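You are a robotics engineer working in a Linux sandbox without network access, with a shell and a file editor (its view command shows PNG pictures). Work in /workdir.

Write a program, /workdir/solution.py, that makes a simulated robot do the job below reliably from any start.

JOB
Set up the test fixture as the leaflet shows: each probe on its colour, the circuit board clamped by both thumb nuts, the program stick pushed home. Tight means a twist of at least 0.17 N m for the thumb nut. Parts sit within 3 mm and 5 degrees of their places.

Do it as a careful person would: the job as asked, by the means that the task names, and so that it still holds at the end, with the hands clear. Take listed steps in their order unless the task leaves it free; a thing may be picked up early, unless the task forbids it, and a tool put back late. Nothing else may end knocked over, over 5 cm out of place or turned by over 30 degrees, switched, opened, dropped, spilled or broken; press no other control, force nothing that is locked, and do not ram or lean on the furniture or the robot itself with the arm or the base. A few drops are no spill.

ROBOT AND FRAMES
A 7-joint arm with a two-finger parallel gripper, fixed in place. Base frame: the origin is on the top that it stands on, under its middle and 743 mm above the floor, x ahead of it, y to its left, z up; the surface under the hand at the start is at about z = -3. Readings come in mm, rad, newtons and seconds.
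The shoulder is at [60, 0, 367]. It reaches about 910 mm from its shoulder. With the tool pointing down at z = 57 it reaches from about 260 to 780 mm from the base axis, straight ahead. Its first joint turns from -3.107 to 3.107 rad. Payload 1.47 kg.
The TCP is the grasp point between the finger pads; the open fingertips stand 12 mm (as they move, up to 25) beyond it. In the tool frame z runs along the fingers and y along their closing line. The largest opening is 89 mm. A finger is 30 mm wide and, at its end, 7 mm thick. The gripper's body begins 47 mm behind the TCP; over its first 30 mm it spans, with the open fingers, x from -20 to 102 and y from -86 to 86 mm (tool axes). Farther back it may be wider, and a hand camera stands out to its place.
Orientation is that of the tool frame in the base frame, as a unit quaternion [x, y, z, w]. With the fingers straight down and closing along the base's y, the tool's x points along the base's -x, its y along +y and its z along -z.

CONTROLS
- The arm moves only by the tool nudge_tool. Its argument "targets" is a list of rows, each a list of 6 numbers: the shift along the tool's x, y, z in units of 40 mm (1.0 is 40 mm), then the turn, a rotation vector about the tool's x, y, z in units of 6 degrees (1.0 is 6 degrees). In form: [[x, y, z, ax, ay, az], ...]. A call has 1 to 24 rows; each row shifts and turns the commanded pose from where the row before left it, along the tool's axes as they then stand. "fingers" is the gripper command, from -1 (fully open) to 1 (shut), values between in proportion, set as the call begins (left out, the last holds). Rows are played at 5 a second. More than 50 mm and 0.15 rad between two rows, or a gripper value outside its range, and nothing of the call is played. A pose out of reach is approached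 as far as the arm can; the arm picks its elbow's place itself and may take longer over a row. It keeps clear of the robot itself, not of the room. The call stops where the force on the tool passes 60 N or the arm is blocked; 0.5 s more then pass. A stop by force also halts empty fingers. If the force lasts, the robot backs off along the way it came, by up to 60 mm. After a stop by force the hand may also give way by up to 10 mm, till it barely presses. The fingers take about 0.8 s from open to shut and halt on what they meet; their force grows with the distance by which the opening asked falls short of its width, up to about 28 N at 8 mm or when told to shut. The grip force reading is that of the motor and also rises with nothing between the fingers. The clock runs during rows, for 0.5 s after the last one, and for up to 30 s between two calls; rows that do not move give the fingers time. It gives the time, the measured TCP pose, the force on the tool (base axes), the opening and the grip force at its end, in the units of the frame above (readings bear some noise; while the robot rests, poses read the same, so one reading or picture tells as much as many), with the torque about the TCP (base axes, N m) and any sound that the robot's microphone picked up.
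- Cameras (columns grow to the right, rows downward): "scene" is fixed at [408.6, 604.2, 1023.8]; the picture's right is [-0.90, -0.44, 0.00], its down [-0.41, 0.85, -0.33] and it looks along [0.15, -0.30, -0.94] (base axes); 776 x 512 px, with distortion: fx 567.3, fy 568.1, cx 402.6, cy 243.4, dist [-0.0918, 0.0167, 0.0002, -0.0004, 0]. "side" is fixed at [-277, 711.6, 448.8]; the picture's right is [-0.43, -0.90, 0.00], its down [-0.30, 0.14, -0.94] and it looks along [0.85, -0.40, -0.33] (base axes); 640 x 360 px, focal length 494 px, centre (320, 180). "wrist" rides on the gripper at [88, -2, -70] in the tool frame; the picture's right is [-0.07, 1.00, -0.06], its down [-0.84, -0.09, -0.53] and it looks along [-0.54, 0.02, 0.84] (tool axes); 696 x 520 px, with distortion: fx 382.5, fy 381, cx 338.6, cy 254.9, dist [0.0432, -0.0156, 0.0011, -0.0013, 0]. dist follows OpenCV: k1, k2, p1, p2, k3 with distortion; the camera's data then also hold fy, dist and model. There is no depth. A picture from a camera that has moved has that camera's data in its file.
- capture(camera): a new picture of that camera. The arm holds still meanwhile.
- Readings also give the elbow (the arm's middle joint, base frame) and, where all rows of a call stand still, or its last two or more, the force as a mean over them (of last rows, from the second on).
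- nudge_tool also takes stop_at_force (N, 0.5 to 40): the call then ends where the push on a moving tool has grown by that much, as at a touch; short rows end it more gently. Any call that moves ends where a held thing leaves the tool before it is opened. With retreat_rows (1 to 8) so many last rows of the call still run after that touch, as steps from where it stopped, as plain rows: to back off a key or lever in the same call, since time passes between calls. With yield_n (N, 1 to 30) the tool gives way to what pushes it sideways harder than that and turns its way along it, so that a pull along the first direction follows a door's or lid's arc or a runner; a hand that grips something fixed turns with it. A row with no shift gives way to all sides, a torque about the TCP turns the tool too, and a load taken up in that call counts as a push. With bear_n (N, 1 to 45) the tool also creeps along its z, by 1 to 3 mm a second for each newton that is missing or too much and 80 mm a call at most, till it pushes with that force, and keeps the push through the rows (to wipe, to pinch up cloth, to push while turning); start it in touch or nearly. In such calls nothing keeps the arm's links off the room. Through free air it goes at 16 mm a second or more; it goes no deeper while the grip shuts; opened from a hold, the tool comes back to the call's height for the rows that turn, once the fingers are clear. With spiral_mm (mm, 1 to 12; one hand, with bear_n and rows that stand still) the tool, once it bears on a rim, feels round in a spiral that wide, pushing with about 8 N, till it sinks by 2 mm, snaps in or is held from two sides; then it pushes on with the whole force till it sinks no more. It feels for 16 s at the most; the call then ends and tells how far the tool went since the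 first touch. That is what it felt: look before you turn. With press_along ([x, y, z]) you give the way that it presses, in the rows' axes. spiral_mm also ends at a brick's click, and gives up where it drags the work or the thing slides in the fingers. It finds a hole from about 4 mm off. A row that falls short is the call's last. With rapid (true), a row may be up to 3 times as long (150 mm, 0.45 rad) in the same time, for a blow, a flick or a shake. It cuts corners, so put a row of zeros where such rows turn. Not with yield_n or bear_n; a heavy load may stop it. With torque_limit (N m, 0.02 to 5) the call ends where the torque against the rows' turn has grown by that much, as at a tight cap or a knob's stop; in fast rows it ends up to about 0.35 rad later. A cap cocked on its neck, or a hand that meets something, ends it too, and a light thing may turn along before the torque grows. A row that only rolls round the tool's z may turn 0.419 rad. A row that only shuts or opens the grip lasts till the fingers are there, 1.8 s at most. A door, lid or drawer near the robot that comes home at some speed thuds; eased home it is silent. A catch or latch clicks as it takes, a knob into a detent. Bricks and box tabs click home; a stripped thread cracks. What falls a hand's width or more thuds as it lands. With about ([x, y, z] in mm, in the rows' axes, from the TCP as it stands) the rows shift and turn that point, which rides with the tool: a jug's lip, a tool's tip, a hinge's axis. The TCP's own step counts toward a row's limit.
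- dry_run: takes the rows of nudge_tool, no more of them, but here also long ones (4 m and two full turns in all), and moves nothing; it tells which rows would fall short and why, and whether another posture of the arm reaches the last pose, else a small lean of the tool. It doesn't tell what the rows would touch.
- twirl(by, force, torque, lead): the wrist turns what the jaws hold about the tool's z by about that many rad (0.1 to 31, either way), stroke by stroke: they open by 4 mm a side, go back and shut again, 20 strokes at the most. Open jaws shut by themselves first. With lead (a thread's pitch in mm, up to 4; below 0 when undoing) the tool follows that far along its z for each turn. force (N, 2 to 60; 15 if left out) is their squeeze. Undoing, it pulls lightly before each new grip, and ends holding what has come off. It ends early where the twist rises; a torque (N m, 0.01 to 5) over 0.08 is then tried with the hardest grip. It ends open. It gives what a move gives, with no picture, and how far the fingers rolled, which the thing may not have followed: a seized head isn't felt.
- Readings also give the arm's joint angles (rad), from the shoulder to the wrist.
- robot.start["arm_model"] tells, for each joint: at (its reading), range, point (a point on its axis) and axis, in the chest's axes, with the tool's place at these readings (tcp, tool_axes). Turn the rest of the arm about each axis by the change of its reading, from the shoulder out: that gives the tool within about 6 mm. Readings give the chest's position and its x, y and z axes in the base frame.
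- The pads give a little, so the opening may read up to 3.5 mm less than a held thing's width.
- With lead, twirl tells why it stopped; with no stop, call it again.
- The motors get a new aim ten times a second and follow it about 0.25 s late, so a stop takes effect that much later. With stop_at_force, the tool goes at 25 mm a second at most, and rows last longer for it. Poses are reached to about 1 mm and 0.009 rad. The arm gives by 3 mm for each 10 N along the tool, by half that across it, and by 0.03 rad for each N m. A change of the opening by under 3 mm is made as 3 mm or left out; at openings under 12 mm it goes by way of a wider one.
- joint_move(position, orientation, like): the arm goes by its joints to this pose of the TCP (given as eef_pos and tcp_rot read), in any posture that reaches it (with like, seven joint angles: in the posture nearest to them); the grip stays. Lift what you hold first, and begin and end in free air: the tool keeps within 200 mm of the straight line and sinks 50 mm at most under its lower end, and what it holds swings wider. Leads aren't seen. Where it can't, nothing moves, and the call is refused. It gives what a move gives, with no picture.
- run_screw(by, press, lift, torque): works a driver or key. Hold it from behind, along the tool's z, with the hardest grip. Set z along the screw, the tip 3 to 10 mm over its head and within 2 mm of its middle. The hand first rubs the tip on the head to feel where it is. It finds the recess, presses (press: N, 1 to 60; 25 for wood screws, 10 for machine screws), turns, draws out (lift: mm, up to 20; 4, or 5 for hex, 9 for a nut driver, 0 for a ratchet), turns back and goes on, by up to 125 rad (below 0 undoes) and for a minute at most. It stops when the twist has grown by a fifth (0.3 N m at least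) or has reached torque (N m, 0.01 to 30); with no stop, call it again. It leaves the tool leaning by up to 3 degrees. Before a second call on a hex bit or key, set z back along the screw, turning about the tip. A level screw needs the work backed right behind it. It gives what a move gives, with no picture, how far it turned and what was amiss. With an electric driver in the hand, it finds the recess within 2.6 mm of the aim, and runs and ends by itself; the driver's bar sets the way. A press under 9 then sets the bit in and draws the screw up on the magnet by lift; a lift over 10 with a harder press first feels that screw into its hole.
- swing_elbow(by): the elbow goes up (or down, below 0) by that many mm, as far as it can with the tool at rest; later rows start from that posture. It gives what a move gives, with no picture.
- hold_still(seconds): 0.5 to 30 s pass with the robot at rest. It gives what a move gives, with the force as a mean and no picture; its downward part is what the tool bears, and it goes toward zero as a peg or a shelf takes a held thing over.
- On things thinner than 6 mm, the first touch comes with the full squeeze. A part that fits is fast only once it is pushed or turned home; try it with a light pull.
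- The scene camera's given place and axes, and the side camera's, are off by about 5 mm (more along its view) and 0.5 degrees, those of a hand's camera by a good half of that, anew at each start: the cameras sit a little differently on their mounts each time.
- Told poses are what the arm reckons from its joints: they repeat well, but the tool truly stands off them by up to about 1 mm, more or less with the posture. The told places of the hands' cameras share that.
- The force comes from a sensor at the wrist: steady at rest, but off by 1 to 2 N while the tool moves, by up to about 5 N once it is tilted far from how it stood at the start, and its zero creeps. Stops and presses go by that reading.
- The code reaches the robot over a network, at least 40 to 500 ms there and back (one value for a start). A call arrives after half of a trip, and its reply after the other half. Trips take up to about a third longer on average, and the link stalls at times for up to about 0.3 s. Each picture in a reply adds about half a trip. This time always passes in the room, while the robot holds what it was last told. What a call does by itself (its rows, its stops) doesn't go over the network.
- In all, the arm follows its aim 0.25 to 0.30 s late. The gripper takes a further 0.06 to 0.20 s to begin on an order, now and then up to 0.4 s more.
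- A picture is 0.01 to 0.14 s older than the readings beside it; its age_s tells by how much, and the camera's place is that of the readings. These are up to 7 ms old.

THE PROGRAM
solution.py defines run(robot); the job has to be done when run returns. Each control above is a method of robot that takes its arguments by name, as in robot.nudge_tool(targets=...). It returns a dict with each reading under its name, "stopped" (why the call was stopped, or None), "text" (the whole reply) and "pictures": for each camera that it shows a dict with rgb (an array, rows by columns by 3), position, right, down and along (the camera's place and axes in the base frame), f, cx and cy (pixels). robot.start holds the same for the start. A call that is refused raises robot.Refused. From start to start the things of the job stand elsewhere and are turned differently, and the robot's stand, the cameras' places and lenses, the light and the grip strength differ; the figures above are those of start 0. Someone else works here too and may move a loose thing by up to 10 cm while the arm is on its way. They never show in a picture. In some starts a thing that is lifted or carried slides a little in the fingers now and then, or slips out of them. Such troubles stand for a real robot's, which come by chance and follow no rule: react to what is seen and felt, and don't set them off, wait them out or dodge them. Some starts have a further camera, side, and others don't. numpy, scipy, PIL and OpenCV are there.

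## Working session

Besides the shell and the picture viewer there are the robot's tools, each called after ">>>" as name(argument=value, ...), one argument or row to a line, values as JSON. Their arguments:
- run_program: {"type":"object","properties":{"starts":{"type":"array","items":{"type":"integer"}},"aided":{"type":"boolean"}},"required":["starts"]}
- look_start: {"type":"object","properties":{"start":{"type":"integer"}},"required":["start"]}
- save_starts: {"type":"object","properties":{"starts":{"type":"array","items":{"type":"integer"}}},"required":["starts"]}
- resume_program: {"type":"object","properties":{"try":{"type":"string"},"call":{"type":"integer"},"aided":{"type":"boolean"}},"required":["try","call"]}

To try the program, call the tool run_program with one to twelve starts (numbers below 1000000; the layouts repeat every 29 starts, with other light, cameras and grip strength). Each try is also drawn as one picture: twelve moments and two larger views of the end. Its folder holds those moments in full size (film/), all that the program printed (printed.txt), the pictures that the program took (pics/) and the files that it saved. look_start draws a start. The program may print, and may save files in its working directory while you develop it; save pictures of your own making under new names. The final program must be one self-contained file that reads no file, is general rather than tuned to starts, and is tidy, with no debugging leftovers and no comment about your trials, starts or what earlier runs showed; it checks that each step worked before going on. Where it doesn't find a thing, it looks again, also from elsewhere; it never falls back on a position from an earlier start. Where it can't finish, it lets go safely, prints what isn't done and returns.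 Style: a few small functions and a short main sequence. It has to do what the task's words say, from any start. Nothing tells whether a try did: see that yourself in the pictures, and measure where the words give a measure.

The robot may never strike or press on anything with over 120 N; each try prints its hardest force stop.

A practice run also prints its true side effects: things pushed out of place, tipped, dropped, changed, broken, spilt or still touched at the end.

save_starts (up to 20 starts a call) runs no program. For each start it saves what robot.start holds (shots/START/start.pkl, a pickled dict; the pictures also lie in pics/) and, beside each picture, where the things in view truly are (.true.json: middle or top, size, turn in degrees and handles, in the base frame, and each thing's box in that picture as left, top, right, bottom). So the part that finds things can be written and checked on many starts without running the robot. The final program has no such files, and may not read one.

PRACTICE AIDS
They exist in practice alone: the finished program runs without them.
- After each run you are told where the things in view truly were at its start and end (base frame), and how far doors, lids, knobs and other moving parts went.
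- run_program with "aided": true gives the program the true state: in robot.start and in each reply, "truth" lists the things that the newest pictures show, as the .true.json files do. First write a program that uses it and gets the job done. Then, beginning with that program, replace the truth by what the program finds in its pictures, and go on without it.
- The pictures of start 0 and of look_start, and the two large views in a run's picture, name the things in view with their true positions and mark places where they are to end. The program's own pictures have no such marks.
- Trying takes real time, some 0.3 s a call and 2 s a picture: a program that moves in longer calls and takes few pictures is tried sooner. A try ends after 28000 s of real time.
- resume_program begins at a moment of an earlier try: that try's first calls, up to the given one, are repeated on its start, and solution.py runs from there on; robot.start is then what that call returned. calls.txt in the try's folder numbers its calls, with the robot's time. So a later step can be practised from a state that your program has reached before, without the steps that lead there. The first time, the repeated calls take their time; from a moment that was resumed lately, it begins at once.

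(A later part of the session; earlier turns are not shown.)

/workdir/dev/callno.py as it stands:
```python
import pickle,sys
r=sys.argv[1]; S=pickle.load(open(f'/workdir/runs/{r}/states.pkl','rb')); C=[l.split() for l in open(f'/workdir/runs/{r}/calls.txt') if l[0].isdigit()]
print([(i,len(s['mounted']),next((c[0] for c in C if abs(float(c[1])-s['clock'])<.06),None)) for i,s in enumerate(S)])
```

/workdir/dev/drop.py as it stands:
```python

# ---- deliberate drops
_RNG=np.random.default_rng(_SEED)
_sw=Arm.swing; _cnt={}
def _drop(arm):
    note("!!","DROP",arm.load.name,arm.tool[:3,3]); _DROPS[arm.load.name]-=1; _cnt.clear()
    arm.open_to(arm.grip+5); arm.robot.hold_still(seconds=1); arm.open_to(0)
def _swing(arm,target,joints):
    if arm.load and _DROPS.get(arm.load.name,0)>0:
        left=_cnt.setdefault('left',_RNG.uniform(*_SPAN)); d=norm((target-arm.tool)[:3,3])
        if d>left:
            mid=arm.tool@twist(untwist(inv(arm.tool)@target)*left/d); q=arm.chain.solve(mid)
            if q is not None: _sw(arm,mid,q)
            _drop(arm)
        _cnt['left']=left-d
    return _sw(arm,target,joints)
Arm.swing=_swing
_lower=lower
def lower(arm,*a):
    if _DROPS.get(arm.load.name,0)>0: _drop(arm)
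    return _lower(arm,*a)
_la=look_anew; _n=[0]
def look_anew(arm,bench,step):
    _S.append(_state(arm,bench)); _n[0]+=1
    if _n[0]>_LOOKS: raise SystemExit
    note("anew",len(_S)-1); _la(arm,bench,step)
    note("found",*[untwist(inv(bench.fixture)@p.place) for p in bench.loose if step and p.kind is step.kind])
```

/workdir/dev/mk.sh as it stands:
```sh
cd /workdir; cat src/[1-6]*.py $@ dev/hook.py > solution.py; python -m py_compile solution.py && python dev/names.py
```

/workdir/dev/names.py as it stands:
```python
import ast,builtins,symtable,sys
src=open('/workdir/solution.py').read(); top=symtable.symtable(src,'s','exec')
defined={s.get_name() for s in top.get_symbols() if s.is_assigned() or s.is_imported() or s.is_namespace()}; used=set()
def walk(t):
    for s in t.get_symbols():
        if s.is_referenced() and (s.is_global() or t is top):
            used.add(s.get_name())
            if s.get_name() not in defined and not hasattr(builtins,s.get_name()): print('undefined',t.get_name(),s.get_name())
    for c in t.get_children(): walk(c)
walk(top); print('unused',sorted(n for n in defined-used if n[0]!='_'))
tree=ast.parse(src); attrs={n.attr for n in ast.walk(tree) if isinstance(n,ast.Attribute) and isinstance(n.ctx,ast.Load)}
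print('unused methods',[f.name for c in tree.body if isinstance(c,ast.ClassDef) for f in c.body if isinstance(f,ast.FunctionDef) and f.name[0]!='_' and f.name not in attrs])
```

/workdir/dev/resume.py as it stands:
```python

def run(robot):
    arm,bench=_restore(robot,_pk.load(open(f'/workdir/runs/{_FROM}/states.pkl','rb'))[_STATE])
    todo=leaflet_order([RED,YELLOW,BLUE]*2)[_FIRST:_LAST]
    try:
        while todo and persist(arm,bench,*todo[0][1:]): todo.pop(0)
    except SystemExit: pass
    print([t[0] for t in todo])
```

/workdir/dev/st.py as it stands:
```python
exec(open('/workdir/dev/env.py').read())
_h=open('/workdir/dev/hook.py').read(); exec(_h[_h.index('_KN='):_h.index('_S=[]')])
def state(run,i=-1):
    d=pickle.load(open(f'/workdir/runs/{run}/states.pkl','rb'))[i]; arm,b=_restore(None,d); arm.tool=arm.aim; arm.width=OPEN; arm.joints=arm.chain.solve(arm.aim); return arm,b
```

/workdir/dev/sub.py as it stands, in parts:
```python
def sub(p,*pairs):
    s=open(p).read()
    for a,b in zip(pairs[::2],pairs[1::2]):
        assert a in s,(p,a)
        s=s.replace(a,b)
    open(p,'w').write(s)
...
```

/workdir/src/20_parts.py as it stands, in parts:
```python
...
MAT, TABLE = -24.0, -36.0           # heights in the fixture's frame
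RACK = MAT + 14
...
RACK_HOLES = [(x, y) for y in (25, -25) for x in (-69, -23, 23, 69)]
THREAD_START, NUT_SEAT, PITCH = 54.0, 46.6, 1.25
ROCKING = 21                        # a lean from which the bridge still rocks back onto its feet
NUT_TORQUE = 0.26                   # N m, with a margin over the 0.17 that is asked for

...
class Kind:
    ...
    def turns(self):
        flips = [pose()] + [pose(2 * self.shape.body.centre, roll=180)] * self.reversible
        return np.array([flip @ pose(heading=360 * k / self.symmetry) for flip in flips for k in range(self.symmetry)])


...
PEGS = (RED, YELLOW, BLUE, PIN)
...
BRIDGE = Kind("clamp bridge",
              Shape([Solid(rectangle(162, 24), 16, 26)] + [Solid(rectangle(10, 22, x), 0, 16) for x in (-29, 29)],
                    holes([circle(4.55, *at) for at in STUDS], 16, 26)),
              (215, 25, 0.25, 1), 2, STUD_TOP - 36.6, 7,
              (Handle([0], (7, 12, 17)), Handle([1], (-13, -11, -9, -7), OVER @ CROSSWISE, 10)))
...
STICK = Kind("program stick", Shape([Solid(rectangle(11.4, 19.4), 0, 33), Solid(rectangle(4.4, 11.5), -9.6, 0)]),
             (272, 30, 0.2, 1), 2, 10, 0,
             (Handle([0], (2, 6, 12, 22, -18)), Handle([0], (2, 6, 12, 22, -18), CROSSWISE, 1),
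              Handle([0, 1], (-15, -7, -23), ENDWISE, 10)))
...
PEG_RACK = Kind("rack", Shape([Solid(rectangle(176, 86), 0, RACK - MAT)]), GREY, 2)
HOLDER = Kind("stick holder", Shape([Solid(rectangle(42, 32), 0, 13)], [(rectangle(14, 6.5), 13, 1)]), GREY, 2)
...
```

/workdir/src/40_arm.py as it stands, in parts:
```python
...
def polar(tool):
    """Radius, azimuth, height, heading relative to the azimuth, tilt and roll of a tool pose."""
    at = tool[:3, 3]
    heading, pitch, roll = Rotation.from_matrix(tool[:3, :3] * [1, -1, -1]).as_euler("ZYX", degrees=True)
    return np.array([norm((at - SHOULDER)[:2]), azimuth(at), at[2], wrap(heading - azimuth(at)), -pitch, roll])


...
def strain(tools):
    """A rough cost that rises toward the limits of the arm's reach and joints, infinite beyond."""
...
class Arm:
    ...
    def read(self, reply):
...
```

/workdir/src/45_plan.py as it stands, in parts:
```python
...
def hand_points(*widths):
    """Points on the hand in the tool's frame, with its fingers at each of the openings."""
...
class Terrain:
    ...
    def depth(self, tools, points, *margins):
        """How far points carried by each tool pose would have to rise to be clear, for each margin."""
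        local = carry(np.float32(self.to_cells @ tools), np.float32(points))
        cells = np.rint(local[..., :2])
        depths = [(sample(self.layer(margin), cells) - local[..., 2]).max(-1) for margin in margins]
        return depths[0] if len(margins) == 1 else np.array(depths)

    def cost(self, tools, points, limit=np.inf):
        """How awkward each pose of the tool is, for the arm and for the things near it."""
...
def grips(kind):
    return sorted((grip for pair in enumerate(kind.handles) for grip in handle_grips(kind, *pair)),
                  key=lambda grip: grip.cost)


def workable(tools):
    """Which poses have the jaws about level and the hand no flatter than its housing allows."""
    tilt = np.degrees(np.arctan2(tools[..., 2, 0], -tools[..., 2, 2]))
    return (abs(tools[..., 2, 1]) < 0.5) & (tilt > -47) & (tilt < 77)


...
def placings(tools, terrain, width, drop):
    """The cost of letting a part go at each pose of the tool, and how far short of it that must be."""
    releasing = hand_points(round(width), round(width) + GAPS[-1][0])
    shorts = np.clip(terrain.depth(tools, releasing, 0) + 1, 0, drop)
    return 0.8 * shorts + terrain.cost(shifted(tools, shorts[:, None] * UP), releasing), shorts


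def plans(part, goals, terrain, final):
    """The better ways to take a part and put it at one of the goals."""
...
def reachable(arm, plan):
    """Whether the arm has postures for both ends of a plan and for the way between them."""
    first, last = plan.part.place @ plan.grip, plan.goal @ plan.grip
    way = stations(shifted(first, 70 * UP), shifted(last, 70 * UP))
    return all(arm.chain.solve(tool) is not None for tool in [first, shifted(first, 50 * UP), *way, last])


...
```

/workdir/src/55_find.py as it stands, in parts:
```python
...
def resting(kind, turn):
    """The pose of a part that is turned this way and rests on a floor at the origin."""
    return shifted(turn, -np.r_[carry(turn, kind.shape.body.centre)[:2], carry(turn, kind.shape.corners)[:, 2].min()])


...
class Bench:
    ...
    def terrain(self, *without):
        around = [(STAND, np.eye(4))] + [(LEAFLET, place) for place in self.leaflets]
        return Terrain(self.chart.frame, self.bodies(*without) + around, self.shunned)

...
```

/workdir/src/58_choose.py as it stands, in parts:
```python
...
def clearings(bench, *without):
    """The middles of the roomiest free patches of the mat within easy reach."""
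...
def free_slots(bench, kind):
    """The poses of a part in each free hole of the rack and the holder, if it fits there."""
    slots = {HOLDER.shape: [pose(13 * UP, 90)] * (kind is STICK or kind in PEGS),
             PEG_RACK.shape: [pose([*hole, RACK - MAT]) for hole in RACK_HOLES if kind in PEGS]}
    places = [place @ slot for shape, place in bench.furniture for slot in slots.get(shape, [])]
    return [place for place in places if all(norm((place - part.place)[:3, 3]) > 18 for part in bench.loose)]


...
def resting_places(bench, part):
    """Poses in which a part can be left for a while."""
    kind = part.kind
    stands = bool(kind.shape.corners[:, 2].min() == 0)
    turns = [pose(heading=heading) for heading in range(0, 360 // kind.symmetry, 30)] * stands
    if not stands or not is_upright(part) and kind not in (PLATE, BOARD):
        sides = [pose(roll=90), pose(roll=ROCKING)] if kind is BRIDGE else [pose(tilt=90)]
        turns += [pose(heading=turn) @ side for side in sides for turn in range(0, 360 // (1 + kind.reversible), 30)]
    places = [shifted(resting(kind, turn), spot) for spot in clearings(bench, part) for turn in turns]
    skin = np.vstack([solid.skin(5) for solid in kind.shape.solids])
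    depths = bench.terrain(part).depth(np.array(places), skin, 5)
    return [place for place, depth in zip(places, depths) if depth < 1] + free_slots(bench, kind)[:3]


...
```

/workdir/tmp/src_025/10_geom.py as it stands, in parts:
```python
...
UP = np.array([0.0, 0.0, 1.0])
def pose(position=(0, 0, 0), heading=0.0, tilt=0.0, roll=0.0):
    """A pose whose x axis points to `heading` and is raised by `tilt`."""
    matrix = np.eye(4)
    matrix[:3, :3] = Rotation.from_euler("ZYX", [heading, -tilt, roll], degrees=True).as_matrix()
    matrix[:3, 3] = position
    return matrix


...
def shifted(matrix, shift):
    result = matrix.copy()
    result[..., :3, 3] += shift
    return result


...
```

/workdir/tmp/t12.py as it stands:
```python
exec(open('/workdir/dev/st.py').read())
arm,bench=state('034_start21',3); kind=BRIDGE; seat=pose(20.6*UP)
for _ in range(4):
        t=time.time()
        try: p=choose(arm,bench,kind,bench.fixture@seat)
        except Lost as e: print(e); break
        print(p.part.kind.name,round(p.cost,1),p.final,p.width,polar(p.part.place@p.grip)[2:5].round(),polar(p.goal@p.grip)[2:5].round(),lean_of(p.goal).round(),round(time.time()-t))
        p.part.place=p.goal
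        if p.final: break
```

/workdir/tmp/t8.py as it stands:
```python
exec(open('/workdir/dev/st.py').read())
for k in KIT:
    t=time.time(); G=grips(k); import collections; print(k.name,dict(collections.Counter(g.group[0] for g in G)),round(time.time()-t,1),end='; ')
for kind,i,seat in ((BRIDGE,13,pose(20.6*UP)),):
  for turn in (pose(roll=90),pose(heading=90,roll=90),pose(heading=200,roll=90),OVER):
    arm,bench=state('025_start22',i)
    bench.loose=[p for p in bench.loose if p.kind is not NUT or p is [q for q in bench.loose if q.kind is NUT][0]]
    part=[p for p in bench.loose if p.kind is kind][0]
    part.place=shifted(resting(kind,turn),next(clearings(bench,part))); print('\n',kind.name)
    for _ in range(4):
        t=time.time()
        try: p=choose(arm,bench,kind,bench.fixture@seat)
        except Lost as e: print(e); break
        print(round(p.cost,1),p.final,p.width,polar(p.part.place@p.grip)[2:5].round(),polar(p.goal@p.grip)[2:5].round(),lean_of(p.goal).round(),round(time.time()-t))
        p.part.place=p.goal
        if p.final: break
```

View /workdir/runs/037_start21/film.png

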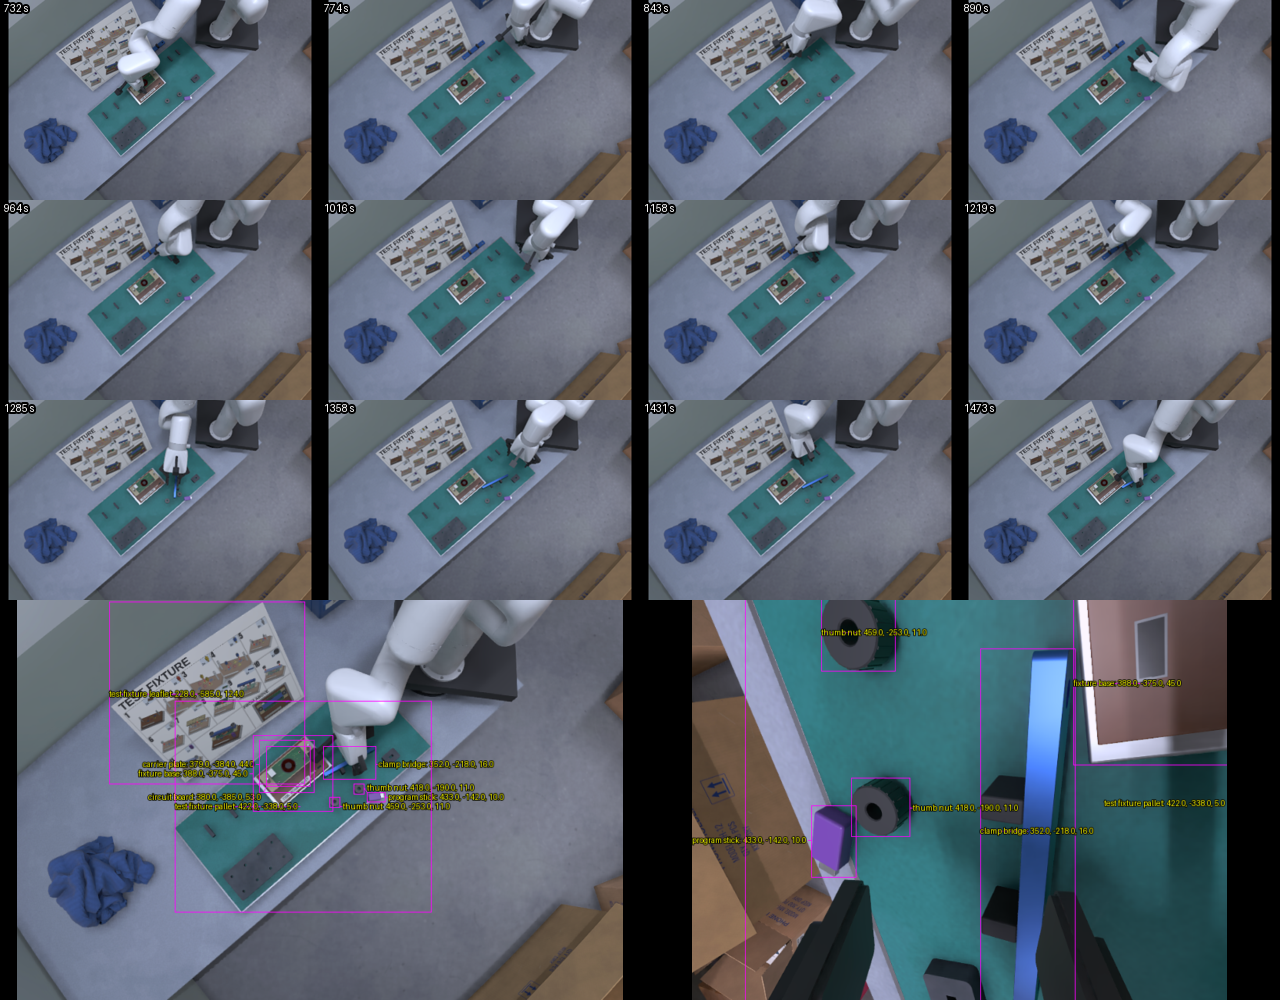

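```bash
cd /workdir && cat > tmp/t13.py <<'E'
exec(open('/workdir/dev/st.py').read())
kind=BRIDGE; seat=pose(20.6*UP)
BRIDGE.drop=15
for run,i in (('037_start21',3),('025_start22',13),('025_start19',13),('025_start6',13),('025_start8',13)):
    arm,bench=state(run,i)
    part=[p for p in bench.loose if p.kind is kind][0]
    if run[:3]!='037': part.place=shifted(resting(kind,pose(heading=40,roll=90)),next(clearings(bench,part)))
    P=sorted(plans(part,[bench.fixture@seat],bench.terrain(part),True),key=lambda p:p.cost)
    print(run,len(P),polar(bench.fixture@pose(roll=180)).round())
    for p in P[:4]: print(round(p.cost,1),p.width,polar(p.part.place@p.grip).round(),polar(p.goal@p.grip).round(),reachable(arm,p),placings((p.goal@p.grip)[None],bench.terrain(part),10,15))
E
timeout 550 python tmp/t13.py
```

```text
037_start21 195 [ 500.  -50.   28. -173.   -0.   -0.]
3.1 24.0 [368. -36.  38. -24.  -0.  21.] [500. -50.  81.   7.  -0.  -0.] True (array([0.02]), array([0.]))
3.1 24.0 [367. -36.  38. -24.  -0.  21.] [499. -50.  81.   7.  -0.  -0.] True (array([0.02]), array([0.]))
3.1 24.0 [372. -37.  38. -23.  -0.  21.] [504. -50.  81.   7.  -0.  -0.] True (array([0.02]), array([0.]))
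3.1 24.0 [363. -36.  38. -24.  -0.  21.] [495. -50.  81.   7.  -0.  -0.] True (array([0.02]), array([0.]))
025_start22 0 [443.  19.  36. 161.  -0.  -0.]
025_start19 0 [443.  12.  35. 172.  -0.  -0.]
025_start6 0 [421.  14.  32. 159.  -0.  -0.]
025_start8 0 [429.   4.  28. 174.  -0.   0.]
```

```bash
cd /workdir && cat > tmp/t13.py <<'E'
exec(open('/workdir/dev/st.py').read())
kind=BRIDGE; seat=pose(20.6*UP)
arm,bench=state('025_start22',13)
part=[p for p in bench.loose if p.kind is kind][0]
part.place=shifted(resting(kind,pose(heading=40,roll=90)),next(clearings(bench,part)))
T=bench.terrain(part); n=0
for g in grips(kind):
    if g.group[0]==1 and abs(g.group[2])>=105:
        L=bench.fixture@seat@kind.turns@g.tool; F=part.place@kind.turns@g.tool
        if workable(L).any():
            n+=1
            if n%12==0: print(g.group,round(g.cost,1),workable(F),T.cost(F,hand_points(10,17)),workable(L),strain(L),placings(L,T,10,15),T.depth(L,hand_points(10,17),0))
E
timeout 550 python tmp/t13.py
```

```text
(1, np.int64(0), np.int64(-105), np.int64(1), np.int64(0)) 18.0 [False  True] [ inf 0.49] [ True  True] [5.16 6.43] (array([inf, inf]), array([15., 15.])) [ 18.02 270.51]
(1, np.int64(0), np.int64(-110), np.int64(3), np.int64(-1)) 18.8 [False  True] [ inf 0.68] [ True  True] [3.89 5.09] (array([inf, inf]), array([15., 15.])) [ 21.67 243.02]
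(1, np.int64(0), np.int64(-115), np.int64(3), np.int64(0)) 20.0 [False  True] [ inf 0.91] [ True  True] [2.9  4.01] (array([inf, inf]), array([15., 15.])) [ 20.25 215.85]
(1, np.int64(0), np.int64(-105), np.int64(3), np.int64(0)) 21.0 [False  True] [ inf 0.49] [ True  True] [5.17 6.44] (array([inf, inf]), array([15., 15.])) [ 22.02 274.51]
(1, np.int64(0), np.int64(-105), np.int64(3), np.int64(0)) 22.4 [False  True] [ inf 0.49] [ True  True] [5.16 6.43] (array([inf, inf]), array([15., 15.])) [ 22.02 274.51]
(1, np.int64(0), np.int64(-105), np.int64(2), np.int64(1)) 24.3 [False  True] [ inf 0.49] [ True  True] [5.14 6.41] (array([inf, inf]), array([15., 15.])) [ 20.22 272.51]
(1, np.int64(0), np.int64(-105), np.int64(3), np.int64(1)) 25.7 [False  True] [ inf 0.49] [ True  True] [5.15 6.42] (array([inf, inf]), array([15., 15.])) [ 22.02 274.51]
(1, np.int64(0), np.int64(-115), np.int64(1), np.int64(2)) 28.6 [False  True] [ inf 0.91] [ True  True] [2.86 3.98] (array([inf, inf]), array([15., 15.])) [ 16.25 218.35]
(1, np.int64(0), np.int64(-105), np.int64(1), np.int64(2)) 31.0 [False  True] [ inf 0.49] [ True  True] [5.13 6.4 ] (array([inf, inf]), array([15., 15.])) [ 18.22 270.51]
(1, np.int64(0), np.int64(-115), np.int64(2), np.int64(3)) 35.1 [False  True] [ inf 0.91] [ True  True] [2.86 3.97] (array([inf, inf]), array([15., 15.])) [ 18.25 220.35]
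```

```bash
cd /workdir && python - <<'E'
exec(open('dev/sub.py').read())
sub('src/20_parts.py','STUD_TOP - 36.6, 7,','STUD_TOP - 36.6, 2,',
 'ROCKING = 21                        # a lean from which the bridge still rocks back onto its feet\n','')
sub('src/58_choose.py','''        sides = [pose(roll=90), pose(roll=ROCKING)] if kind is BRIDGE else [pose(tilt=90)]
        turns += [pose(heading=turn) @ side for side in sides for turn in range(0, 360 // (1 + kind.reversible), 30)]
''','''        side = pose(roll=90) if kind is BRIDGE else pose(tilt=90)
        turns += [pose(heading=turn) @ side for turn in range(0, 360 // (1 + kind.reversible), 30)]
''','''    """The poses of a part in each free hole of the rack and the holder, if it fits there."""
    slots = {HOLDER.shape: [pose(13 * UP, 90)] * (kind is STICK or kind in PEGS),
             PEG_RACK.shape: [pose([*hole, RACK - MAT]) for hole in RACK_HOLES if kind in PEGS]}
''','''    """The free poses of a part in the holes of the rack and the holder, or for the bridge on the rack's brink."""
    brinks = [pose([x, y, RACK - MAT], 90 * bool(x)) for x, y in ((77, 0), (-77, 0), (0, -32), (0, 32))]
    slots = {HOLDER.shape: [pose(13 * UP, 90)] * (kind is STICK or kind in PEGS),
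             PEG_RACK.shape: [pose([*hole, RACK - MAT]) for hole in RACK_HOLES if kind in PEGS] + brinks * (kind is BRIDGE)}
''','free_slots(bench, kind)[:3]','free_slots(bench, kind)[:4]')
E
timeout 550 python tmp/t8.py; timeout 200 python tmp/t12.py
```

```text
carrier plate {0: 15154} 1.0; circuit board {0: 8736, 1: 1562, 2: 1026} 0.8; clamp bridge {0: 8545, 1: 6124} 1.1; program stick {0: 13454, 1: 14264, 2: 7784} 1.6; thumb nut {0: 4348, 1: 4389, 2: 5128} 0.8; red probe {0: 8649, 1: 1897} 0.6; yellow probe {0: 8649, 1: 1897} 0.6; blue probe {0: 8649, 1: 1897} 0.6; spacer sleeve {0: 8598, 1: 4484} 0.7; locating pin {0: 8649, 2: 1119, 1: 1897} 0.7; 
 clamp bridge
59.3 False 10.0 [  57. -134.  -35.] [ 37. -30.  55.] 0.0 8
0.2 True 24.0 [58. 63. -0.] [ 89. -19.  -0.] 0.0 0

 clamp bridge
52.4 False 10.0 [ 57. -49. -35.] [ 37. -30.  55.] 0.0 8
0.2 True 24.0 [58. 63. -0.] [ 89. -19.  -0.] 0.0 0

 clamp bridge
52.6 False 10.0 [ 57.  64. -35.] [ 37. -30.  55.] 0.0 8
0.2 True 24.0 [58. 63. -0.] [ 89. -19.  -0.] 0.0 0

 clamp bridge
72.8 False 10.0 [  50. -134.   60.] [ 43. 134. -30.] 90.0 18
52.4 False 10.0 [ 57. -49. -35.] [ 37. -30.  55.] 0.0 8
0.2 True 24.0 [58. 63. -0.] [ 89. -19.  -0.] 0.0 0
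clamp bridge 67.0 False 10.0 [ 31. -86.  -0.] [31.  1.  0.] 90.0 21
clamp bridge 37.9 False 10.0 [ 50.   1. -35.] [ 29. -11.  55.] 0.0 9
clamp bridge 0.2 True 24.0 [50. 82. -0.] [81.  7. -0.] 0.0 0
```

```bash
cd /workdir && python dev/callno.py 037_start21; cat > tmp/cfg.py <<'E'
_FROM,_STATE,_FIRST,_LAST='037_start21',3,12,13
_SEED,_DROPS,_SPAN,_LOOKS=0,{},(0,1),2
E
sh dev/mk.sh tmp/cfg.py dev/resume.py dev/drop.py
```

```text
[(0, 12, '606'), (1, 12, '613'), (2, 12, '729'), (3, 12, '912'), (4, 12, '1006')]
unused []
unused methods []
```

>>> resume_program(
  try="037_start21",
  call=912,
  aided=true,
)

```text
start 21: the program ran to its end; ended at 1513 s after 136 calls; force stops 0; side effects: none; picture: runs/038_start21/film.png
truly, at the start (base frame, mm): red probe middle [617.0, -442.0, 21.0], turned 150.0 degrees; yellow probe middle [685.0, -437.0, 21.0], turned 167.0 degrees; blue probe middle [652.0, -405.0, 21.0], turned -134.0 degrees; blue probe middle [584.0, -410.0, 21.0], turned 153.0 degrees; red probe middle [718.0, -469.0, 21.0], turned 77.0 degrees; yellow probe middle [683.0, -505.0, 21.0], turned -178.0 degrees; locating pin middle [618.0, -374.0, 25.0], turned 136.0 degrees; locating pin middle [650.0, -473.0, 25.0], turned 0.0 degrees; spacer sleeve middle [495.0, -189.0, 0.0], turned 146.0 degrees; spacer sleeve middle [371.0, -167.0, 11.0], turned 162.0 degrees; carrier plate middle [537.0, -554.0, 18.0], turned 162.0 degrees; circuit board middle [194.0, -237.0, 22.0], turned -114.0 degrees; clamp bridge middle [194.0, -327.0, 17.0], turned 136.0 degrees; thumb nut middle [459.0, -253.0, 11.0], turned -51.0 degrees; thumb nut middle [418.0, -190.0, 11.0], turned 104.0 degrees; program stick middle [433.0, -142.0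, 10.0], turned 14.0 degrees
truly, at the end (base frame, mm): locating pin middle [427.0, -404.0, 35.0], turned -165.0 degrees; spacer sleeve middle [330.0, -337.0, 35.0], turned 89.0 degrees; carrier plate middle [379.0, -384.0, 44.0], turned 136.0 degrees; circuit board middle [380.0, -384.0, 53.0], turned 136.0 degrees; clamp bridge middle [379.0, -385.0, 61.0], turned -44.0 degrees; thumb nut middle [459.0, -253.0, 11.0], turned -51.0 degrees; thumb nut middle [418.0, -190.0, 11.0], turned 104.0 degrees; program stick middle [433.0, -142.0, 10.0], turned 14.0 degrees; fixture base middle [388.0, -375.0, 45.0], turned 136.0 degrees; test fixture pallet middle [422.0, -338.0, 5.0], turned 136.0 degrees; test fixture leaflet middle [228.0, -585.0, 124.0], turned 133.0 degrees
Setback: the clamp bridge is not where it was seen
[]
real 211 cpu 45 MB 405
```

```bash
cd /workdir && cut -c1-900 runs/038_start21/log.txt; echo; python dev/trk.py 038_start21 bridge | tail -30; cat src/50_bench.py src/55_find.py
```

```text
[0] == clamp bridge 3.11 True 1328.10 | seen (-9.5 -6.8 -1.8 -3.3 16.2 6.3) 0.22 0.15 | seen (0.2 -5.3 9.6 -2.4 -6.4 6.7) 0.26 0.15
[2] !! the clamp bridge is not where it was seen | anew 1 | refused joint_move it found no way there; nothing moved (196.8 -8.3 209 1.4 -5.1 0) | swung refused: it found no way there; nothing moved (-0.1 -0.8 0 3 0 1 0) (-1 -0.9 0 3.1 0 1 0) | refused joint_move it found no way there; nothing moved (190.3 -54.9 208.5 2.1 -4.8 0.2) | swung refused: it found no way there; nothing moved (-0.2 -1.1 -0.8 3 -0.7 1.3 0.6) (-0.6 -0.8 -0.4 3 -0.4 0.8 0.3) | refused joint_move it found no way there; nothing moved (396.3 -33.4 203 0.8 19.9 0.1) | swung refused: it found no way there; nothing moved (-0.6 -0.2 0 2.8 0 0.2 0) (-0.5 -0.7 0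 3.1 0 0.6 0) | fixture (0.1 0.1 -0.1 -0.1) 0.62 | found (131.4 -116.6 -12.2 10 122.3 122.4)
[18] == clamp bridge 39.43 False 1401.30 | seen (-0.5 0.6 0 2 0.1 0) 0.54 0.58 | deeper (0.4 -0.1 -3.3) | grip 10.10 (0.3 0.5 1.4) | weight -1.36 | hold (0.6 0.1 -0.2) (0 0 0.1) 0.58 (1.4 0 -1) (-0.2 0.1 0.2) 0.62
[21] == clamp bridge 0.22 True 1466.60 | seen (0.7 1.9 -0.6 0 0 -3) 0.68 0.70 | deeper (0.2 -0.2 -0.2) | grip 23.60 (0 0.1 0.1) | weight -1.13 | hold (-0.1 -0.1 0) (0 -0.1 0) 0.70 (-0.1 -0.2 0.3) (-0.1 -0.2 -0.1) 0.70 | fixture (0.1 -0.1 -0.1 0) 0.67 | place 0.02 0.00 | press (-0.3 0.1 14.6) (0 -0.2 0.2) | down (-0.2 -0.6 8.2) (-0.1 0.1 0) | press (-0.4 -0.5 1.4) (-0.1 -0.1 -0.1) | down (-0.4 -0.6 -0.9) (0.2 -0.4 1.9) | inspect (-0.3 0.8 -0.4 0 0 -0.2) 0.68

0 look_from<sights [ 290 -206  155] (354, -216, 16, 90)
20 put_aside<fetch [ 595 -345   57] (595, -387, 60, 2)
21 look_from<sights [ 570 -422  178] (595, -385, 31, 0)
23 look_from<sights [ 427 -299  130] (427, -298, 112, 1)
24 sights<bring [ 380 -383  113] (380, -383, 95, 0)
25 look_from<sights [ 344 -359  188] (379, -385, 61, 0)
# ---------------------------------------------------------------- finding the bench

def tinted(rgb, colour):
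    hue, saturation, _ = cv2.split(cv2.cvtColor(rgb.astype(np.float32), cv2.COLOR_RGB2HSV))
    return (abs(wrap(hue - colour[0])) <= colour[1]) & (saturation >= colour[2]) & (saturation <= colour[3])


def colour_cast(view):
    """The tint that a camera gives to the grey things in its picture."""
    greys = view.smooth[tinted(view.smooth, (0, 180, 0, 0.3)) & (abs(view.smooth[..., 1] - 130) < 70)]
    return np.median(greys / greys[:, 1:2], axis=0) if len(greys) else np.ones(3)


def mat_centre(view):
    """The middle of the largest strongly green patch that a fixed camera sees, or None."""
    green = tinted(view.smooth / colour_cast(view), (160, 30, 0.35, 1))
    labels, count = ndimage.label(ndimage.binary_opening(green & (view.smooth[..., 1] > 25)))
    if not count:
        return None
    pixels = np.argwhere(labels == 1 + np.bincount(labels.ravel())[1:].argmax())[:, ::-1]
    middle = cv2.minAreaRect(view.ground(pixels, 0)[:, :2].astype(np.float32))[0]
    return np.r_[middle, 0] if len(pixels) > 2000 and 250 < norm(middle) < 800 else None


def spot_fixture(view):
    """The fixture's rough pose in a picture from high above, and its agreement."""
    middle = view.ground(view.centre[None], 30)[0]
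    chart = Chart(pose(middle), (-380, -380), (380, 380), 2.0)
    top = FIXTURE.points[:, 2] == 0
    score, turn = chart.match(chart.edges([view], 0), FIXTURE.points[top], FIXTURE.tangents[top], range(0, 360, 3))
    cell = np.unravel_index(score.argmax(), score.shape)
    guesses = [pose(middle + [*chart.cells[cell], 0], turn[cell] + half) for half in (0, 180)]
    found = [search(FIXTURE, [view], guess, [2, 2, 5, 0, 0, 1.5])[0] for guess in guesses]
    return max((fit(FIXTURE, [view], at, [3, 3, 8, 0, 0, 2]) for at in found), key=lambda pair: pair[1])


def aimed(arm, tool, spot, distance, ray=(0, -0.12)):
    """The tool's pose moved, without turning, to where the camera sees a spot along a given ray."""
    return shifted(tool, spot - carry(tool @ arm.camera, distance * unit(np.r_[ray, 1])))


def look_from(arm, terrain, tool):
    """A picture from a pose, or from as near to it as the arm goes with ease."""
    travel(arm, terrain, eased(arm, terrain.above(tool, carried_points(arm)))[0])
    return arm.look()


def find_fixture(arm):
    """Looks down from high over the mat, or else from places round it, until the fixture shows."""
    arm.rise(max(430 - arm.tool[2, 3], 0), 40)
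    centre = mat_centre(View(arm.robot.capture(camera="scene")["pictures"]["scene"]))
    around = azimuth(arm.tool[:3, 3] if centre is None else centre)
    for turn, radius in [(0, 400), (-20, 400), (20, 400), (0, 520), (-45, 400), (45, 400), (-70, 400), (70, 400)]:
        above = hand(carry(pose(SHOULDER, around + turn), [radius, 0, 25]), around + turn, 25)
        joints = arm.chain.solve(above)
        if joints is not None:
            arm.joint_move(above, joints)
        view = arm.look()
        place, score = spot_fixture(view)
        if score > 0.4:
            arm.white = colour_cast(view)
            return place
    raise Setback("the fixture was not found")


def circle_fixture(arm, bench):
    """Pictures of the fixture from many sides, each with it in another part of the frame."""
    outward = azimuth(bench.fixture[:3, 3])
    front = np.sign(wrap(heading_of(bench.fixture) - 90 - outward))
    terrain, views = bench.terrain(), []
    for turn, tilt, distance, x, y in [(-30, 15, 240, 0, -20), (0, -8, 220, 0, -80), (0, 0, 180, 0, 10),
                                       (45, 25, 190, 0, -20), (90, -8, 210, -70, -20), (90, -8, 210, 70, -20),
                                       (135, 5, 200, 0, -20)]:
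        spot = carry(bench.fixture, [x, y, 0])
        with suppress(Blocked):
            views.append(look_from(arm, terrain, aimed(arm, hand(spot, outward + front * turn, tilt), spot, distance)))
    return views


def calibrate(views, fixture):
    """The fixture's exact pose, and how the wrist camera sits off its told place."""
    spread, marks, singles = np.array([5, 5, 5, 0, 0, 2, 3, 3, 5, 0.4, 0.4, 0.4]), FIXTURE.points[::9], []
    for view in views:
        if (sample(view.open_area, view.project(carry(fixture, marks))) > 0).mean() > 0.7:
            place, _ = search(FIXTURE, [view], fixture, [4, 4, 4, 0, 0, 0.7])
            singles.append((view, *fit(FIXTURE, [view], place, [3, 3, 3, 0.5, 0.5, 1])))
    singles = [(view, place) for view, place, score in singles if score > 0.4]
    if len(singles) < 4:
        raise Setback("the fixture showed in too few pictures")

    def place_in(trial, view):
        return view.eye @ inv(view.told @ twist(trial[6:])) @ fixture @ twist(trial[:6])

    def misfit(scaled):
        return np.concatenate([scaled] + [
            (view.project(carry(place_in(scaled * spread, view), marks)) - view.project(carry(place, marks))).ravel()
            for view, place in singles])

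    rough = least_squares(misfit, np.zeros(12), loss="soft_l1").x * spread
    exact = rough + refine(FIXTURE, [view for view, _ in singles],
                           lambda trial, view: place_in(rough + trial, view), spread)
    return fixture @ twist(exact[:6]), twist(exact[6:])


def overlook(arm, terrain, spot, distance, turns=(0, -30, 30, -60, 60)):
    """A picture from as nearly straight over a spot as the arm finds easy."""
    choices = np.array(list(itertools.product(turns, range(-5, 50, 5), (0, 40, 80, 120))))
    inward = unit((SHOULDER - spot) * [1, 1, 0]) * distance / 280
    tools = np.array([aimed(arm, hand(spot, azimuth(spot) + turn, tilt), spot + back * inward, distance)
                      for turn, tilt, back in choices])
    aside = norm((tools @ arm.camera)[:, :2, 3] - spot[:2], axis=1)
    costs = terrain.cost(tools, carried_points(arm)) + (aside / 60) ** 2 + abs(choices) @ [1 / 60, 0, 1 / 100]
    for tool in tools[costs.argsort()[:20]]:
        with suppress(Blocked):
            return look_from(arm, terrain, tool)
    return arm.look()


def survey(arm, bench):
    """Pictures of the whole bench, each time from other places."""
    terrain, side = bench.terrain(), np.sign(carry(inv(bench.chart.frame), SHOULDER)[0])
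    shift = [(0, 0, 0), (40, -45, 0), (-40, 35, 0)][bench.surveys % 3]
    spots = [(-90, 40), (-260, 20), (-260, -150), (-80, -180), (90, -180), (260, -160), (260, 20), (90, 40)]
    bench.surveys += 1
    return [overlook(arm, terrain, carry(bench.chart.frame, np.add((side * x, y, MAT), shift)), 280) for x, y in spots]


def ring_colours(views, fixture):
    """For each ring on the fixture, the kind of probe that has its colour."""
    kinds, shares = [RED, YELLOW, BLUE] * 2, []
    for ring in RINGS:
        pixels = [view.project(carry(fixture, rim(circle(6.8, *ring), 0)[0])) for view in views]
        shown = np.vstack([sample(view.smooth, at)[sample(view.open_area, at) > 0] for view, at in zip(views, pixels)])
        shares.append([tinted(shown[None], kind.colour).mean() for kind in kinds])
    return [kinds[index] for index in linear_sum_assignment(shares, maximize=True)[1]]


def explore(arm):
    """Finds the fixture, calibrates the wrist camera on it, finds the parts and reads the rings' colours."""
    bench = Bench(find_fixture(arm))
    around, over = circle_fixture(arm, bench), survey(arm, bench)
    fixture, arm.correction = calibrate(around + over, bench.fixture)
    for view in around + over:
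        view.eye = view.told @ arm.correction
    bench = Bench(fixture, surveys=1)
    bench.update(over)
    return bench, ring_colours(around, fixture)


# ---------------------------------------------------------------- finding the parts

def likeness(kind, views, place, others):
    """How well the colour and the edges on all sides bear out a part at a pose, up to 1."""
    body = kind.shape.body
    inner = carry(place, body.centre + 0.8 * (body.skin(min(body.size[:2]) / 6) - body.centre))
    votes, found, counts = [], np.zeros(6), np.zeros(6)
    for view in views:
        pixels = view.project(inner)
        votes += list(tinted(sample(view.smooth, pixels[None]), kind.colour)[0, sample(view.open_area, pixels) > 0])
        points, normals = view.outline(kind.shape, place, others)
        if len(points):
            around = (points - body.centre) / body.size @ place[:3, :3].T
            sides = (np.degrees(np.arctan2(around[:, 1], around[:, 0])) // 60).astype(int) % 6
            strengths = (sample(view.field, view.project(carry(place, points))) * doubled(normals)).sum(1)
            found, counts = found + np.bincount(sides, strengths, 6), counts + np.bincount(sides, None, 6)
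    edges = np.sqrt(np.maximum(found, 0) * counts).sum() ** 2 / max(counts.sum(), 40) ** 2
    return edges * min(1, sum(votes) / (0.3 * len(votes) + 1))


def contrast(kind, views, place):
    """How much more of a part's colour shows inside its outline than just outside, up to 1."""
    inside, outside = [], []
    for view in views:
        corners = [view.project(carry(place, solid.corners)) for solid in kind.shape.solids]
        low, high = (np.clip(pick(np.vstack(corners), 0) + pad, 0, view.size).astype(int)
                     for pick, pad in ((np.min, -8), (np.max, 8)))
        if (high > low).all():
            window = np.s_[low[1]:high[1], low[0]:high[0]]
            mask, shown = np.ones_like(view.open_area[window]), view.open_area[window] > 0
            for points in corners:
                cv2.fillConvexPoly(mask, cv2.convexHull(np.rint(points - low).astype(np.int32)), 0)
            away, coloured = cv2.distanceTransform(mask, cv2.DIST_L2, 3), tinted(view.smooth[window], kind.colour)
            inside += coloured[shown & (away == 0)].tolist()
            outside += coloured[shown & (away > 2) & (away < 7)].tolist()
    return max(np.mean(inside) - np.mean(outside), 0) if inside and outside else 0


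def clashes(kind, place, others):
    """Whether a part at this pose would have its middle in another body."""
    centre = carry(place, kind.shape.body.centre)
    half = np.ptp(carry(place, kind.shape.body.corners)[:, 2]) / 2 * UP
    return any(solid.hides(carry(inv(at), [centre - 0.5 * half]), carry(inv(at), centre + 1.2 * half))[0]
               for shape, at in others for solid in shape.solids)


def distinct(kind, found):
    """Scored poses, best first, without those that lie on or over a better one."""
    found = sorted(found, key=lambda pair: -pair[0])
    centres = [carry(place, kind.shape.body.centre) * [1, 1, 0.3] for _, place in found]
    return [pair for rank, pair in enumerate(found)
            if all(norm(centres[rank] - better) > 0.95 * kind.width for better in centres[:rank])]


def resting(kind, turn):
    """The pose of a part that is turned this way and rests on a floor at the origin."""
    return shifted(turn, -np.r_[carry(turn, kind.shape.body.centre)[:2], carry(turn, kind.shape.corners)[:, 2].min()])


def ways_round(kind, place):
    """A pose and, for a small part that could be mistaken so, also the same end for end."""
    unsure = kind is NUT or kind not in SLABS and not kind.reversible and lean_of(place) > 45
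    return [place] + [place @ pose(2 * kind.shape.body.centre, roll=180)] * bool(unsure)


def right_way_round(kind, views, place, others):
    """A pose, turned end for end if clearly more edges bear that out."""
    def evidence(way):
        outlines = [view.outline(kind.shape, way, others) for view in views]
        return (agreement(views, outlines, way[None])[0] - 0.15) * sum(len(points) for points, _ in outlines)

    return max(ways_round(kind, place), key=lambda way: evidence(way) + 4 * (way is place))


def leanings(kind, place):
    """Poses like one that lies flat, but propped up by something on any side."""
    middle = pose(carry(place, kind.shape.body.centre), heading_of(place @ pose(heading=90 * (abs(place[2, 0]) > 0.7))))
    steps = np.array([-1, 0, 1]) * (10 if kind in SLABS else 22)
    places = [middle @ pose(tilt=tilt, roll=roll) @ inv(middle) @ place for tilt in steps for roll in steps]
    bottoms = [carry(at, kind.shape.corners)[:, 2].min() for at in [place] + places]
    return [shifted(at, 0.5 * (bottoms[0] - bottom) * UP) for at, bottom in zip(places, bottoms[1:])]


def settled(kind, views, guess, others, play=1):
    """The pose near a guess that fits the pictures best; with more play it may also tip."""
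    sag = 1.0 * (lean_of(guess) > 45 or play > 1)
    spread = [play, play, sag * play, 2 * play - 2, 2 * play - 2, 2 * play + 1]
    place, _ = search(kind.shape, views, guess, spread, others=others, rounds=1 + play, tries=200)
    return fit(kind.shape, views, place, [2, 2, sag, 2 * sag, 2 * sag, 3], others=others)[0]


def lies(kind):
    """The floors on which a part may rest, most usual first, each with the part's poses over it."""
    if not kind.handles:
        return [(MAT, [pose()])]
    turns = {PLATE: [pose()], BOARD: [pose()], BRIDGE: [pose(), pose(roll=90), OVER],
             STICK: [pose(tilt=90), pose(roll=90), pose(), OVER]}
    poses = [resting(kind, turn) for turn in turns.get(kind, [pose(), pose(tilt=90)])]
    sunk = [pose()] * bool(kind.shape.corners[:, 2].min() < 0)
    usual = (MAT, [pose(12 * UP)]) if kind in (PLATE, BOARD) else (RACK, sunk)
    upper = [(20, poses), (NUT_SEAT, poses)] * (kind in (BOARD, BRIDGE, NUT, STICK))
    return [usual, (MAT, poses), (TABLE, poses), (RACK, poses), (0, poses + sunk)] + upper


class Survey:
    """Several views of the bench, laid over one another to find what stands on it."""

    def __init__(self, chart, views, doubts):
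        self.chart, self.views, self.doubts, self.levels = chart, views, doubts, {}

    def edges(self, height):
        height = 2 * round(height / 2)
        if height not in self.levels:
            self.levels[height] = self.chart.edges(self.views, height)
        return self.levels[height]

    def share(self, colour, height):
        """For each cell, the share of the views that show this colour there."""
        layers = [self.chart.layer(view, tinted(view.smooth, colour).astype(np.uint8), height) for view in self.views]
        return sum(shown * valid for shown, valid in layers) / np.maximum(sum(valid for _, valid in layers), 1)

    def guesses(self, kind, lie, floor, allowed, count):
        """Poses at which a part's outline from above best matches the edges."""
        points, tangents = kind.shape.edges(carry(inv(lie), 300 * UP))
        points, tangents = carry(lie, points), tangents @ lie[:3, :3].T
        level = floor + np.percentile(points[:, 2], 60)
        headings = [0] if kind.symmetry > 2 and lean_of(lie) < 1 else np.arange(0, 360, 150 / abs(points[:, :2]).max())
        score, turn = self.chart.match(self.edges(level), points, tangents, headings)
        colour = cv2.blur(self.share(kind.colour, level), (int(0.8 * kind.width),) * 2)
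        score = score * np.minimum(1, colour / 0.3) * allowed
        peaks = np.argwhere((score == ndimage.maximum_filter(score, 13)) & (score > 0.13))
        for row, column in sorted(peaks, key=lambda cell: -score[tuple(cell)])[:count]:
            yield self.chart.frame @ pose([*self.chart.cells[row, column], floor], turn[row, column]) @ lie

    def nearest(self, place):
        """The views that show a place best."""
        def rank(view):
            pixel = view.project(place[None, :3, 3])
            return sample(view.open_area, pixel)[0] == 0, norm(pixel - view.centre)

        return sorted(self.views, key=rank)[:4]

    def merit(self, kind, place, others):
        """How sure it is that a part has this pose."""
        views, centre = self.nearest(place), carry(place, kind.shape.body.centre)
        doubt = sum(other is kind and norm(at - centre) < 8 for other, at in self.doubts)
        return (likeness(kind, views, place, others) + 0.2 * contrast(kind, views, place)) * 0.75 ** doubt

    def scored(self, kind, guesses, others, play=1):
        """The best pose near each guess with its merit, unless something else is there."""
        for guess in [way for guess in guesses for way in ways_round(kind, guess)]:
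            views = self.nearest(guess)
            place = right_way_round(kind, views, settled(kind, views, guess, others, play), others)
            if not clashes(kind, place, others):
                yield self.merit(kind, place, others) - 0.04 * (play - 1), place

    def find(self, kind, count, floors, others, hints=()):
        """The poses of up to `count` parts of a kind, apart from the things already known."""
        found = distinct(kind, [(score, place) for place in hints if (score := self.merit(kind, place, others)) > 0.4])
        for floor, poses in lies(kind):
            if sum(score > 0.48 for score, _ in found) >= count:
                break
            allowed = ndimage.maximum_filter(abs(floors - floor) < 2.5, 60 if kind in (PLATE, BOARD) else 20)
            guesses = [guess for lie in poses
                       for guess in self.guesses(kind, lie, floor, allowed & np.isfinite(floors), count + 4)]
            found = distinct(kind, [*found, *self.scored(kind, guesses, others)])
        guesses = [guess for score, place in found[:count] if score < 0.48 and kind.handles
                   for guess in leanings(kind, place)]
        found = distinct(kind, [*found, *self.scored(kind, guesses, others, play=3)])
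        self.last = found
        return [place for score, place in found[:count] if score > 0.24]

    def mat(self):
        """The pose of the mat, from its green patch."""
        green = ndimage.binary_opening(self.share(MAT_GREEN, MAT) > 0.5, iterations=5).astype(np.uint8)
        patch = max(cv2.findContours(green, cv2.RETR_EXTERNAL, cv2.CHAIN_APPROX_SIMPLE)[0], key=cv2.contourArea)
        middle, _, angle = cv2.minAreaRect(patch)
        place = self.chart.frame @ pose([*(self.chart.low + middle), 0], (angle + 45) % 90 - 45)
        place, _ = search(MAT_SLAB, self.views, place, [4, 4, 0, 0, 0, 0.5])
        return fit(MAT_SLAB, self.views, place, [2, 2, 0, 0, 0, 0.5])[0]

    def leaflet(self):
        """The pose of the leaflet's foot, the first long edge behind the mat, or None."""
        points = np.c_[np.arange(-205, 206, 3), np.zeros((137, 2))]
        score, turn = self.chart.match(self.edges(TABLE), points, unit(points * 0 + [1, 0, 0]), np.arange(-20, 20, 0.4))
        score[self.chart.cells[..., 1] < 104] = 0
        row = np.argmax(score.max(1) > 0.75 * score.max())
        cell = np.unravel_index(score[:row + 8].argmax(), score.shape)
        return self.chart.frame @ pose([*self.chart.cells[cell], TABLE], turn[cell]) if score.max() > 0.2 else None


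@dataclass(eq=False)
class Part:
    kind: Kind
    place: np.ndarray


Step = namedtuple("Step", "kind seat")      # the seat is a pose in the fixture's frame
KIT = {PLATE: 1, BOARD: 1, BRIDGE: 1, STICK: 1, NUT: 2, RED: 2, YELLOW: 2, BLUE: 2, SLEEVE: 2, PIN: 2}


class Bench:
    """What stands where: the fixture, the parts on it and off it, and the things round them."""

    def __init__(self, fixture, surveys=0):
        self.fixture, self.chart = fixture, Chart(fixture, (-430, -270), (430, 210))
        self.loose, self.mounted, self.furniture = [], [], []
        self.leaflets = [fixture @ pose([x, 105, TABLE]) for x in (-220, 220)]
        self.surveys, self.vacated = surveys, None      # the latter is where the held part came from
        self.doubts, self.shunned = [], []      # where parts were sought in vain, and tool poses that failed

    def parts(self, *without):
        return ([(kind.shape, self.fixture @ seat) for kind, seat in self.mounted]
                + [(part.kind.shape, part.place) for part in self.loose if part not in without])

    def bodies(self, *without):
        """The shapes and poses of all that may hide a part."""
        return self.furniture + [(FIXTURE, self.fixture)] + self.parts(*without)

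    def terrain(self, *without):
        around = [(STAND, np.eye(4))] + [(LEAFLET, place) for place in self.leaflets]
        return Terrain(self.chart.frame, self.bodies(*without) + around, self.shunned)

    def track(self, views):
        """Brings the fixture's pose up to date, since it is not fastened down."""
        place, score = self.fixture, 0
        for shift, tries in ((1.5, 700), (5, 2000), (14, 6000), (1.5, 700)):
            if score < 0.55:
                others = [(kind.shape, place @ seat) for kind, seat in self.mounted]
                found, _ = search(FIXTURE, views, place, [shift, shift, 0, 0, 0, shift / 3],
                                  others=others, rounds=6, tries=tries)
                found, agreed = fit(FIXTURE, views, found, [2, 2, 0.5, 0, 0, 1], others=others)
                if agreed > score + 0.03:
                    place, score = found, agreed
        note("fixture", untwist(inv(self.fixture) @ place)[[0, 1, 2, 5]], score)
        if score < (0.25 if norm(place - self.fixture) < 1 else 0.35):
            raise Lost("the fixture is not where it was")
        self.fixture = place

    def update(self, views, step=None):
        """Finds everything that is not yet mounted anew, also on the guides of the step in hand."""
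        survey = Survey(self.chart, views, self.doubts)
        mat = survey.mat()
        before = self.furniture + [(part.kind.shape, part.place) for part in self.loose]
        self.loose, self.furniture = [], [(MAT_SLAB, mat), (RESTS, mat)]
        if len(self.leaflets) > 1 and (leaflet := survey.leaflet()) is not None:
            self.leaflets = [leaflet]
        for kind in (PEG_RACK, HOLDER):
            floors, hints = self.chart.heights(self.bodies()), [place for shape, place in before if shape is kind.shape]
            self.furniture += [(kind.shape, place) for place in survey.find(kind, 1, floors, self.bodies(), hints)]
        behind = self.chart.heights([(LEAFLET, place) for place in self.leaflets]) > TABLE
        floors = np.where(ndimage.maximum_filter(behind, 7), np.inf, self.chart.heights(self.bodies()))
        for kind, count in KIT.items():
            count -= sum(kind is other for other, _ in self.mounted)
            hints = [shifted(self.fixture @ step.seat, gap * UP) for gap in np.arange(0, max(kind.entry, 10))
                     if step and step.kind is kind] + [place for shape, place in before if shape is kind.shape]
            if count:
                self.loose += [Part(kind, place) for place in survey.find(kind, count, floors, self.bodies(), hints)]
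```

```bash
cd /workdir && sh dev/mk.sh && rm -rf tmp/src_039 && cp -r src tmp/src_039 && df -h . | tail -1
```

```text
unused []
unused methods []
/dev/vda        252G   12G   70G  15% /
```

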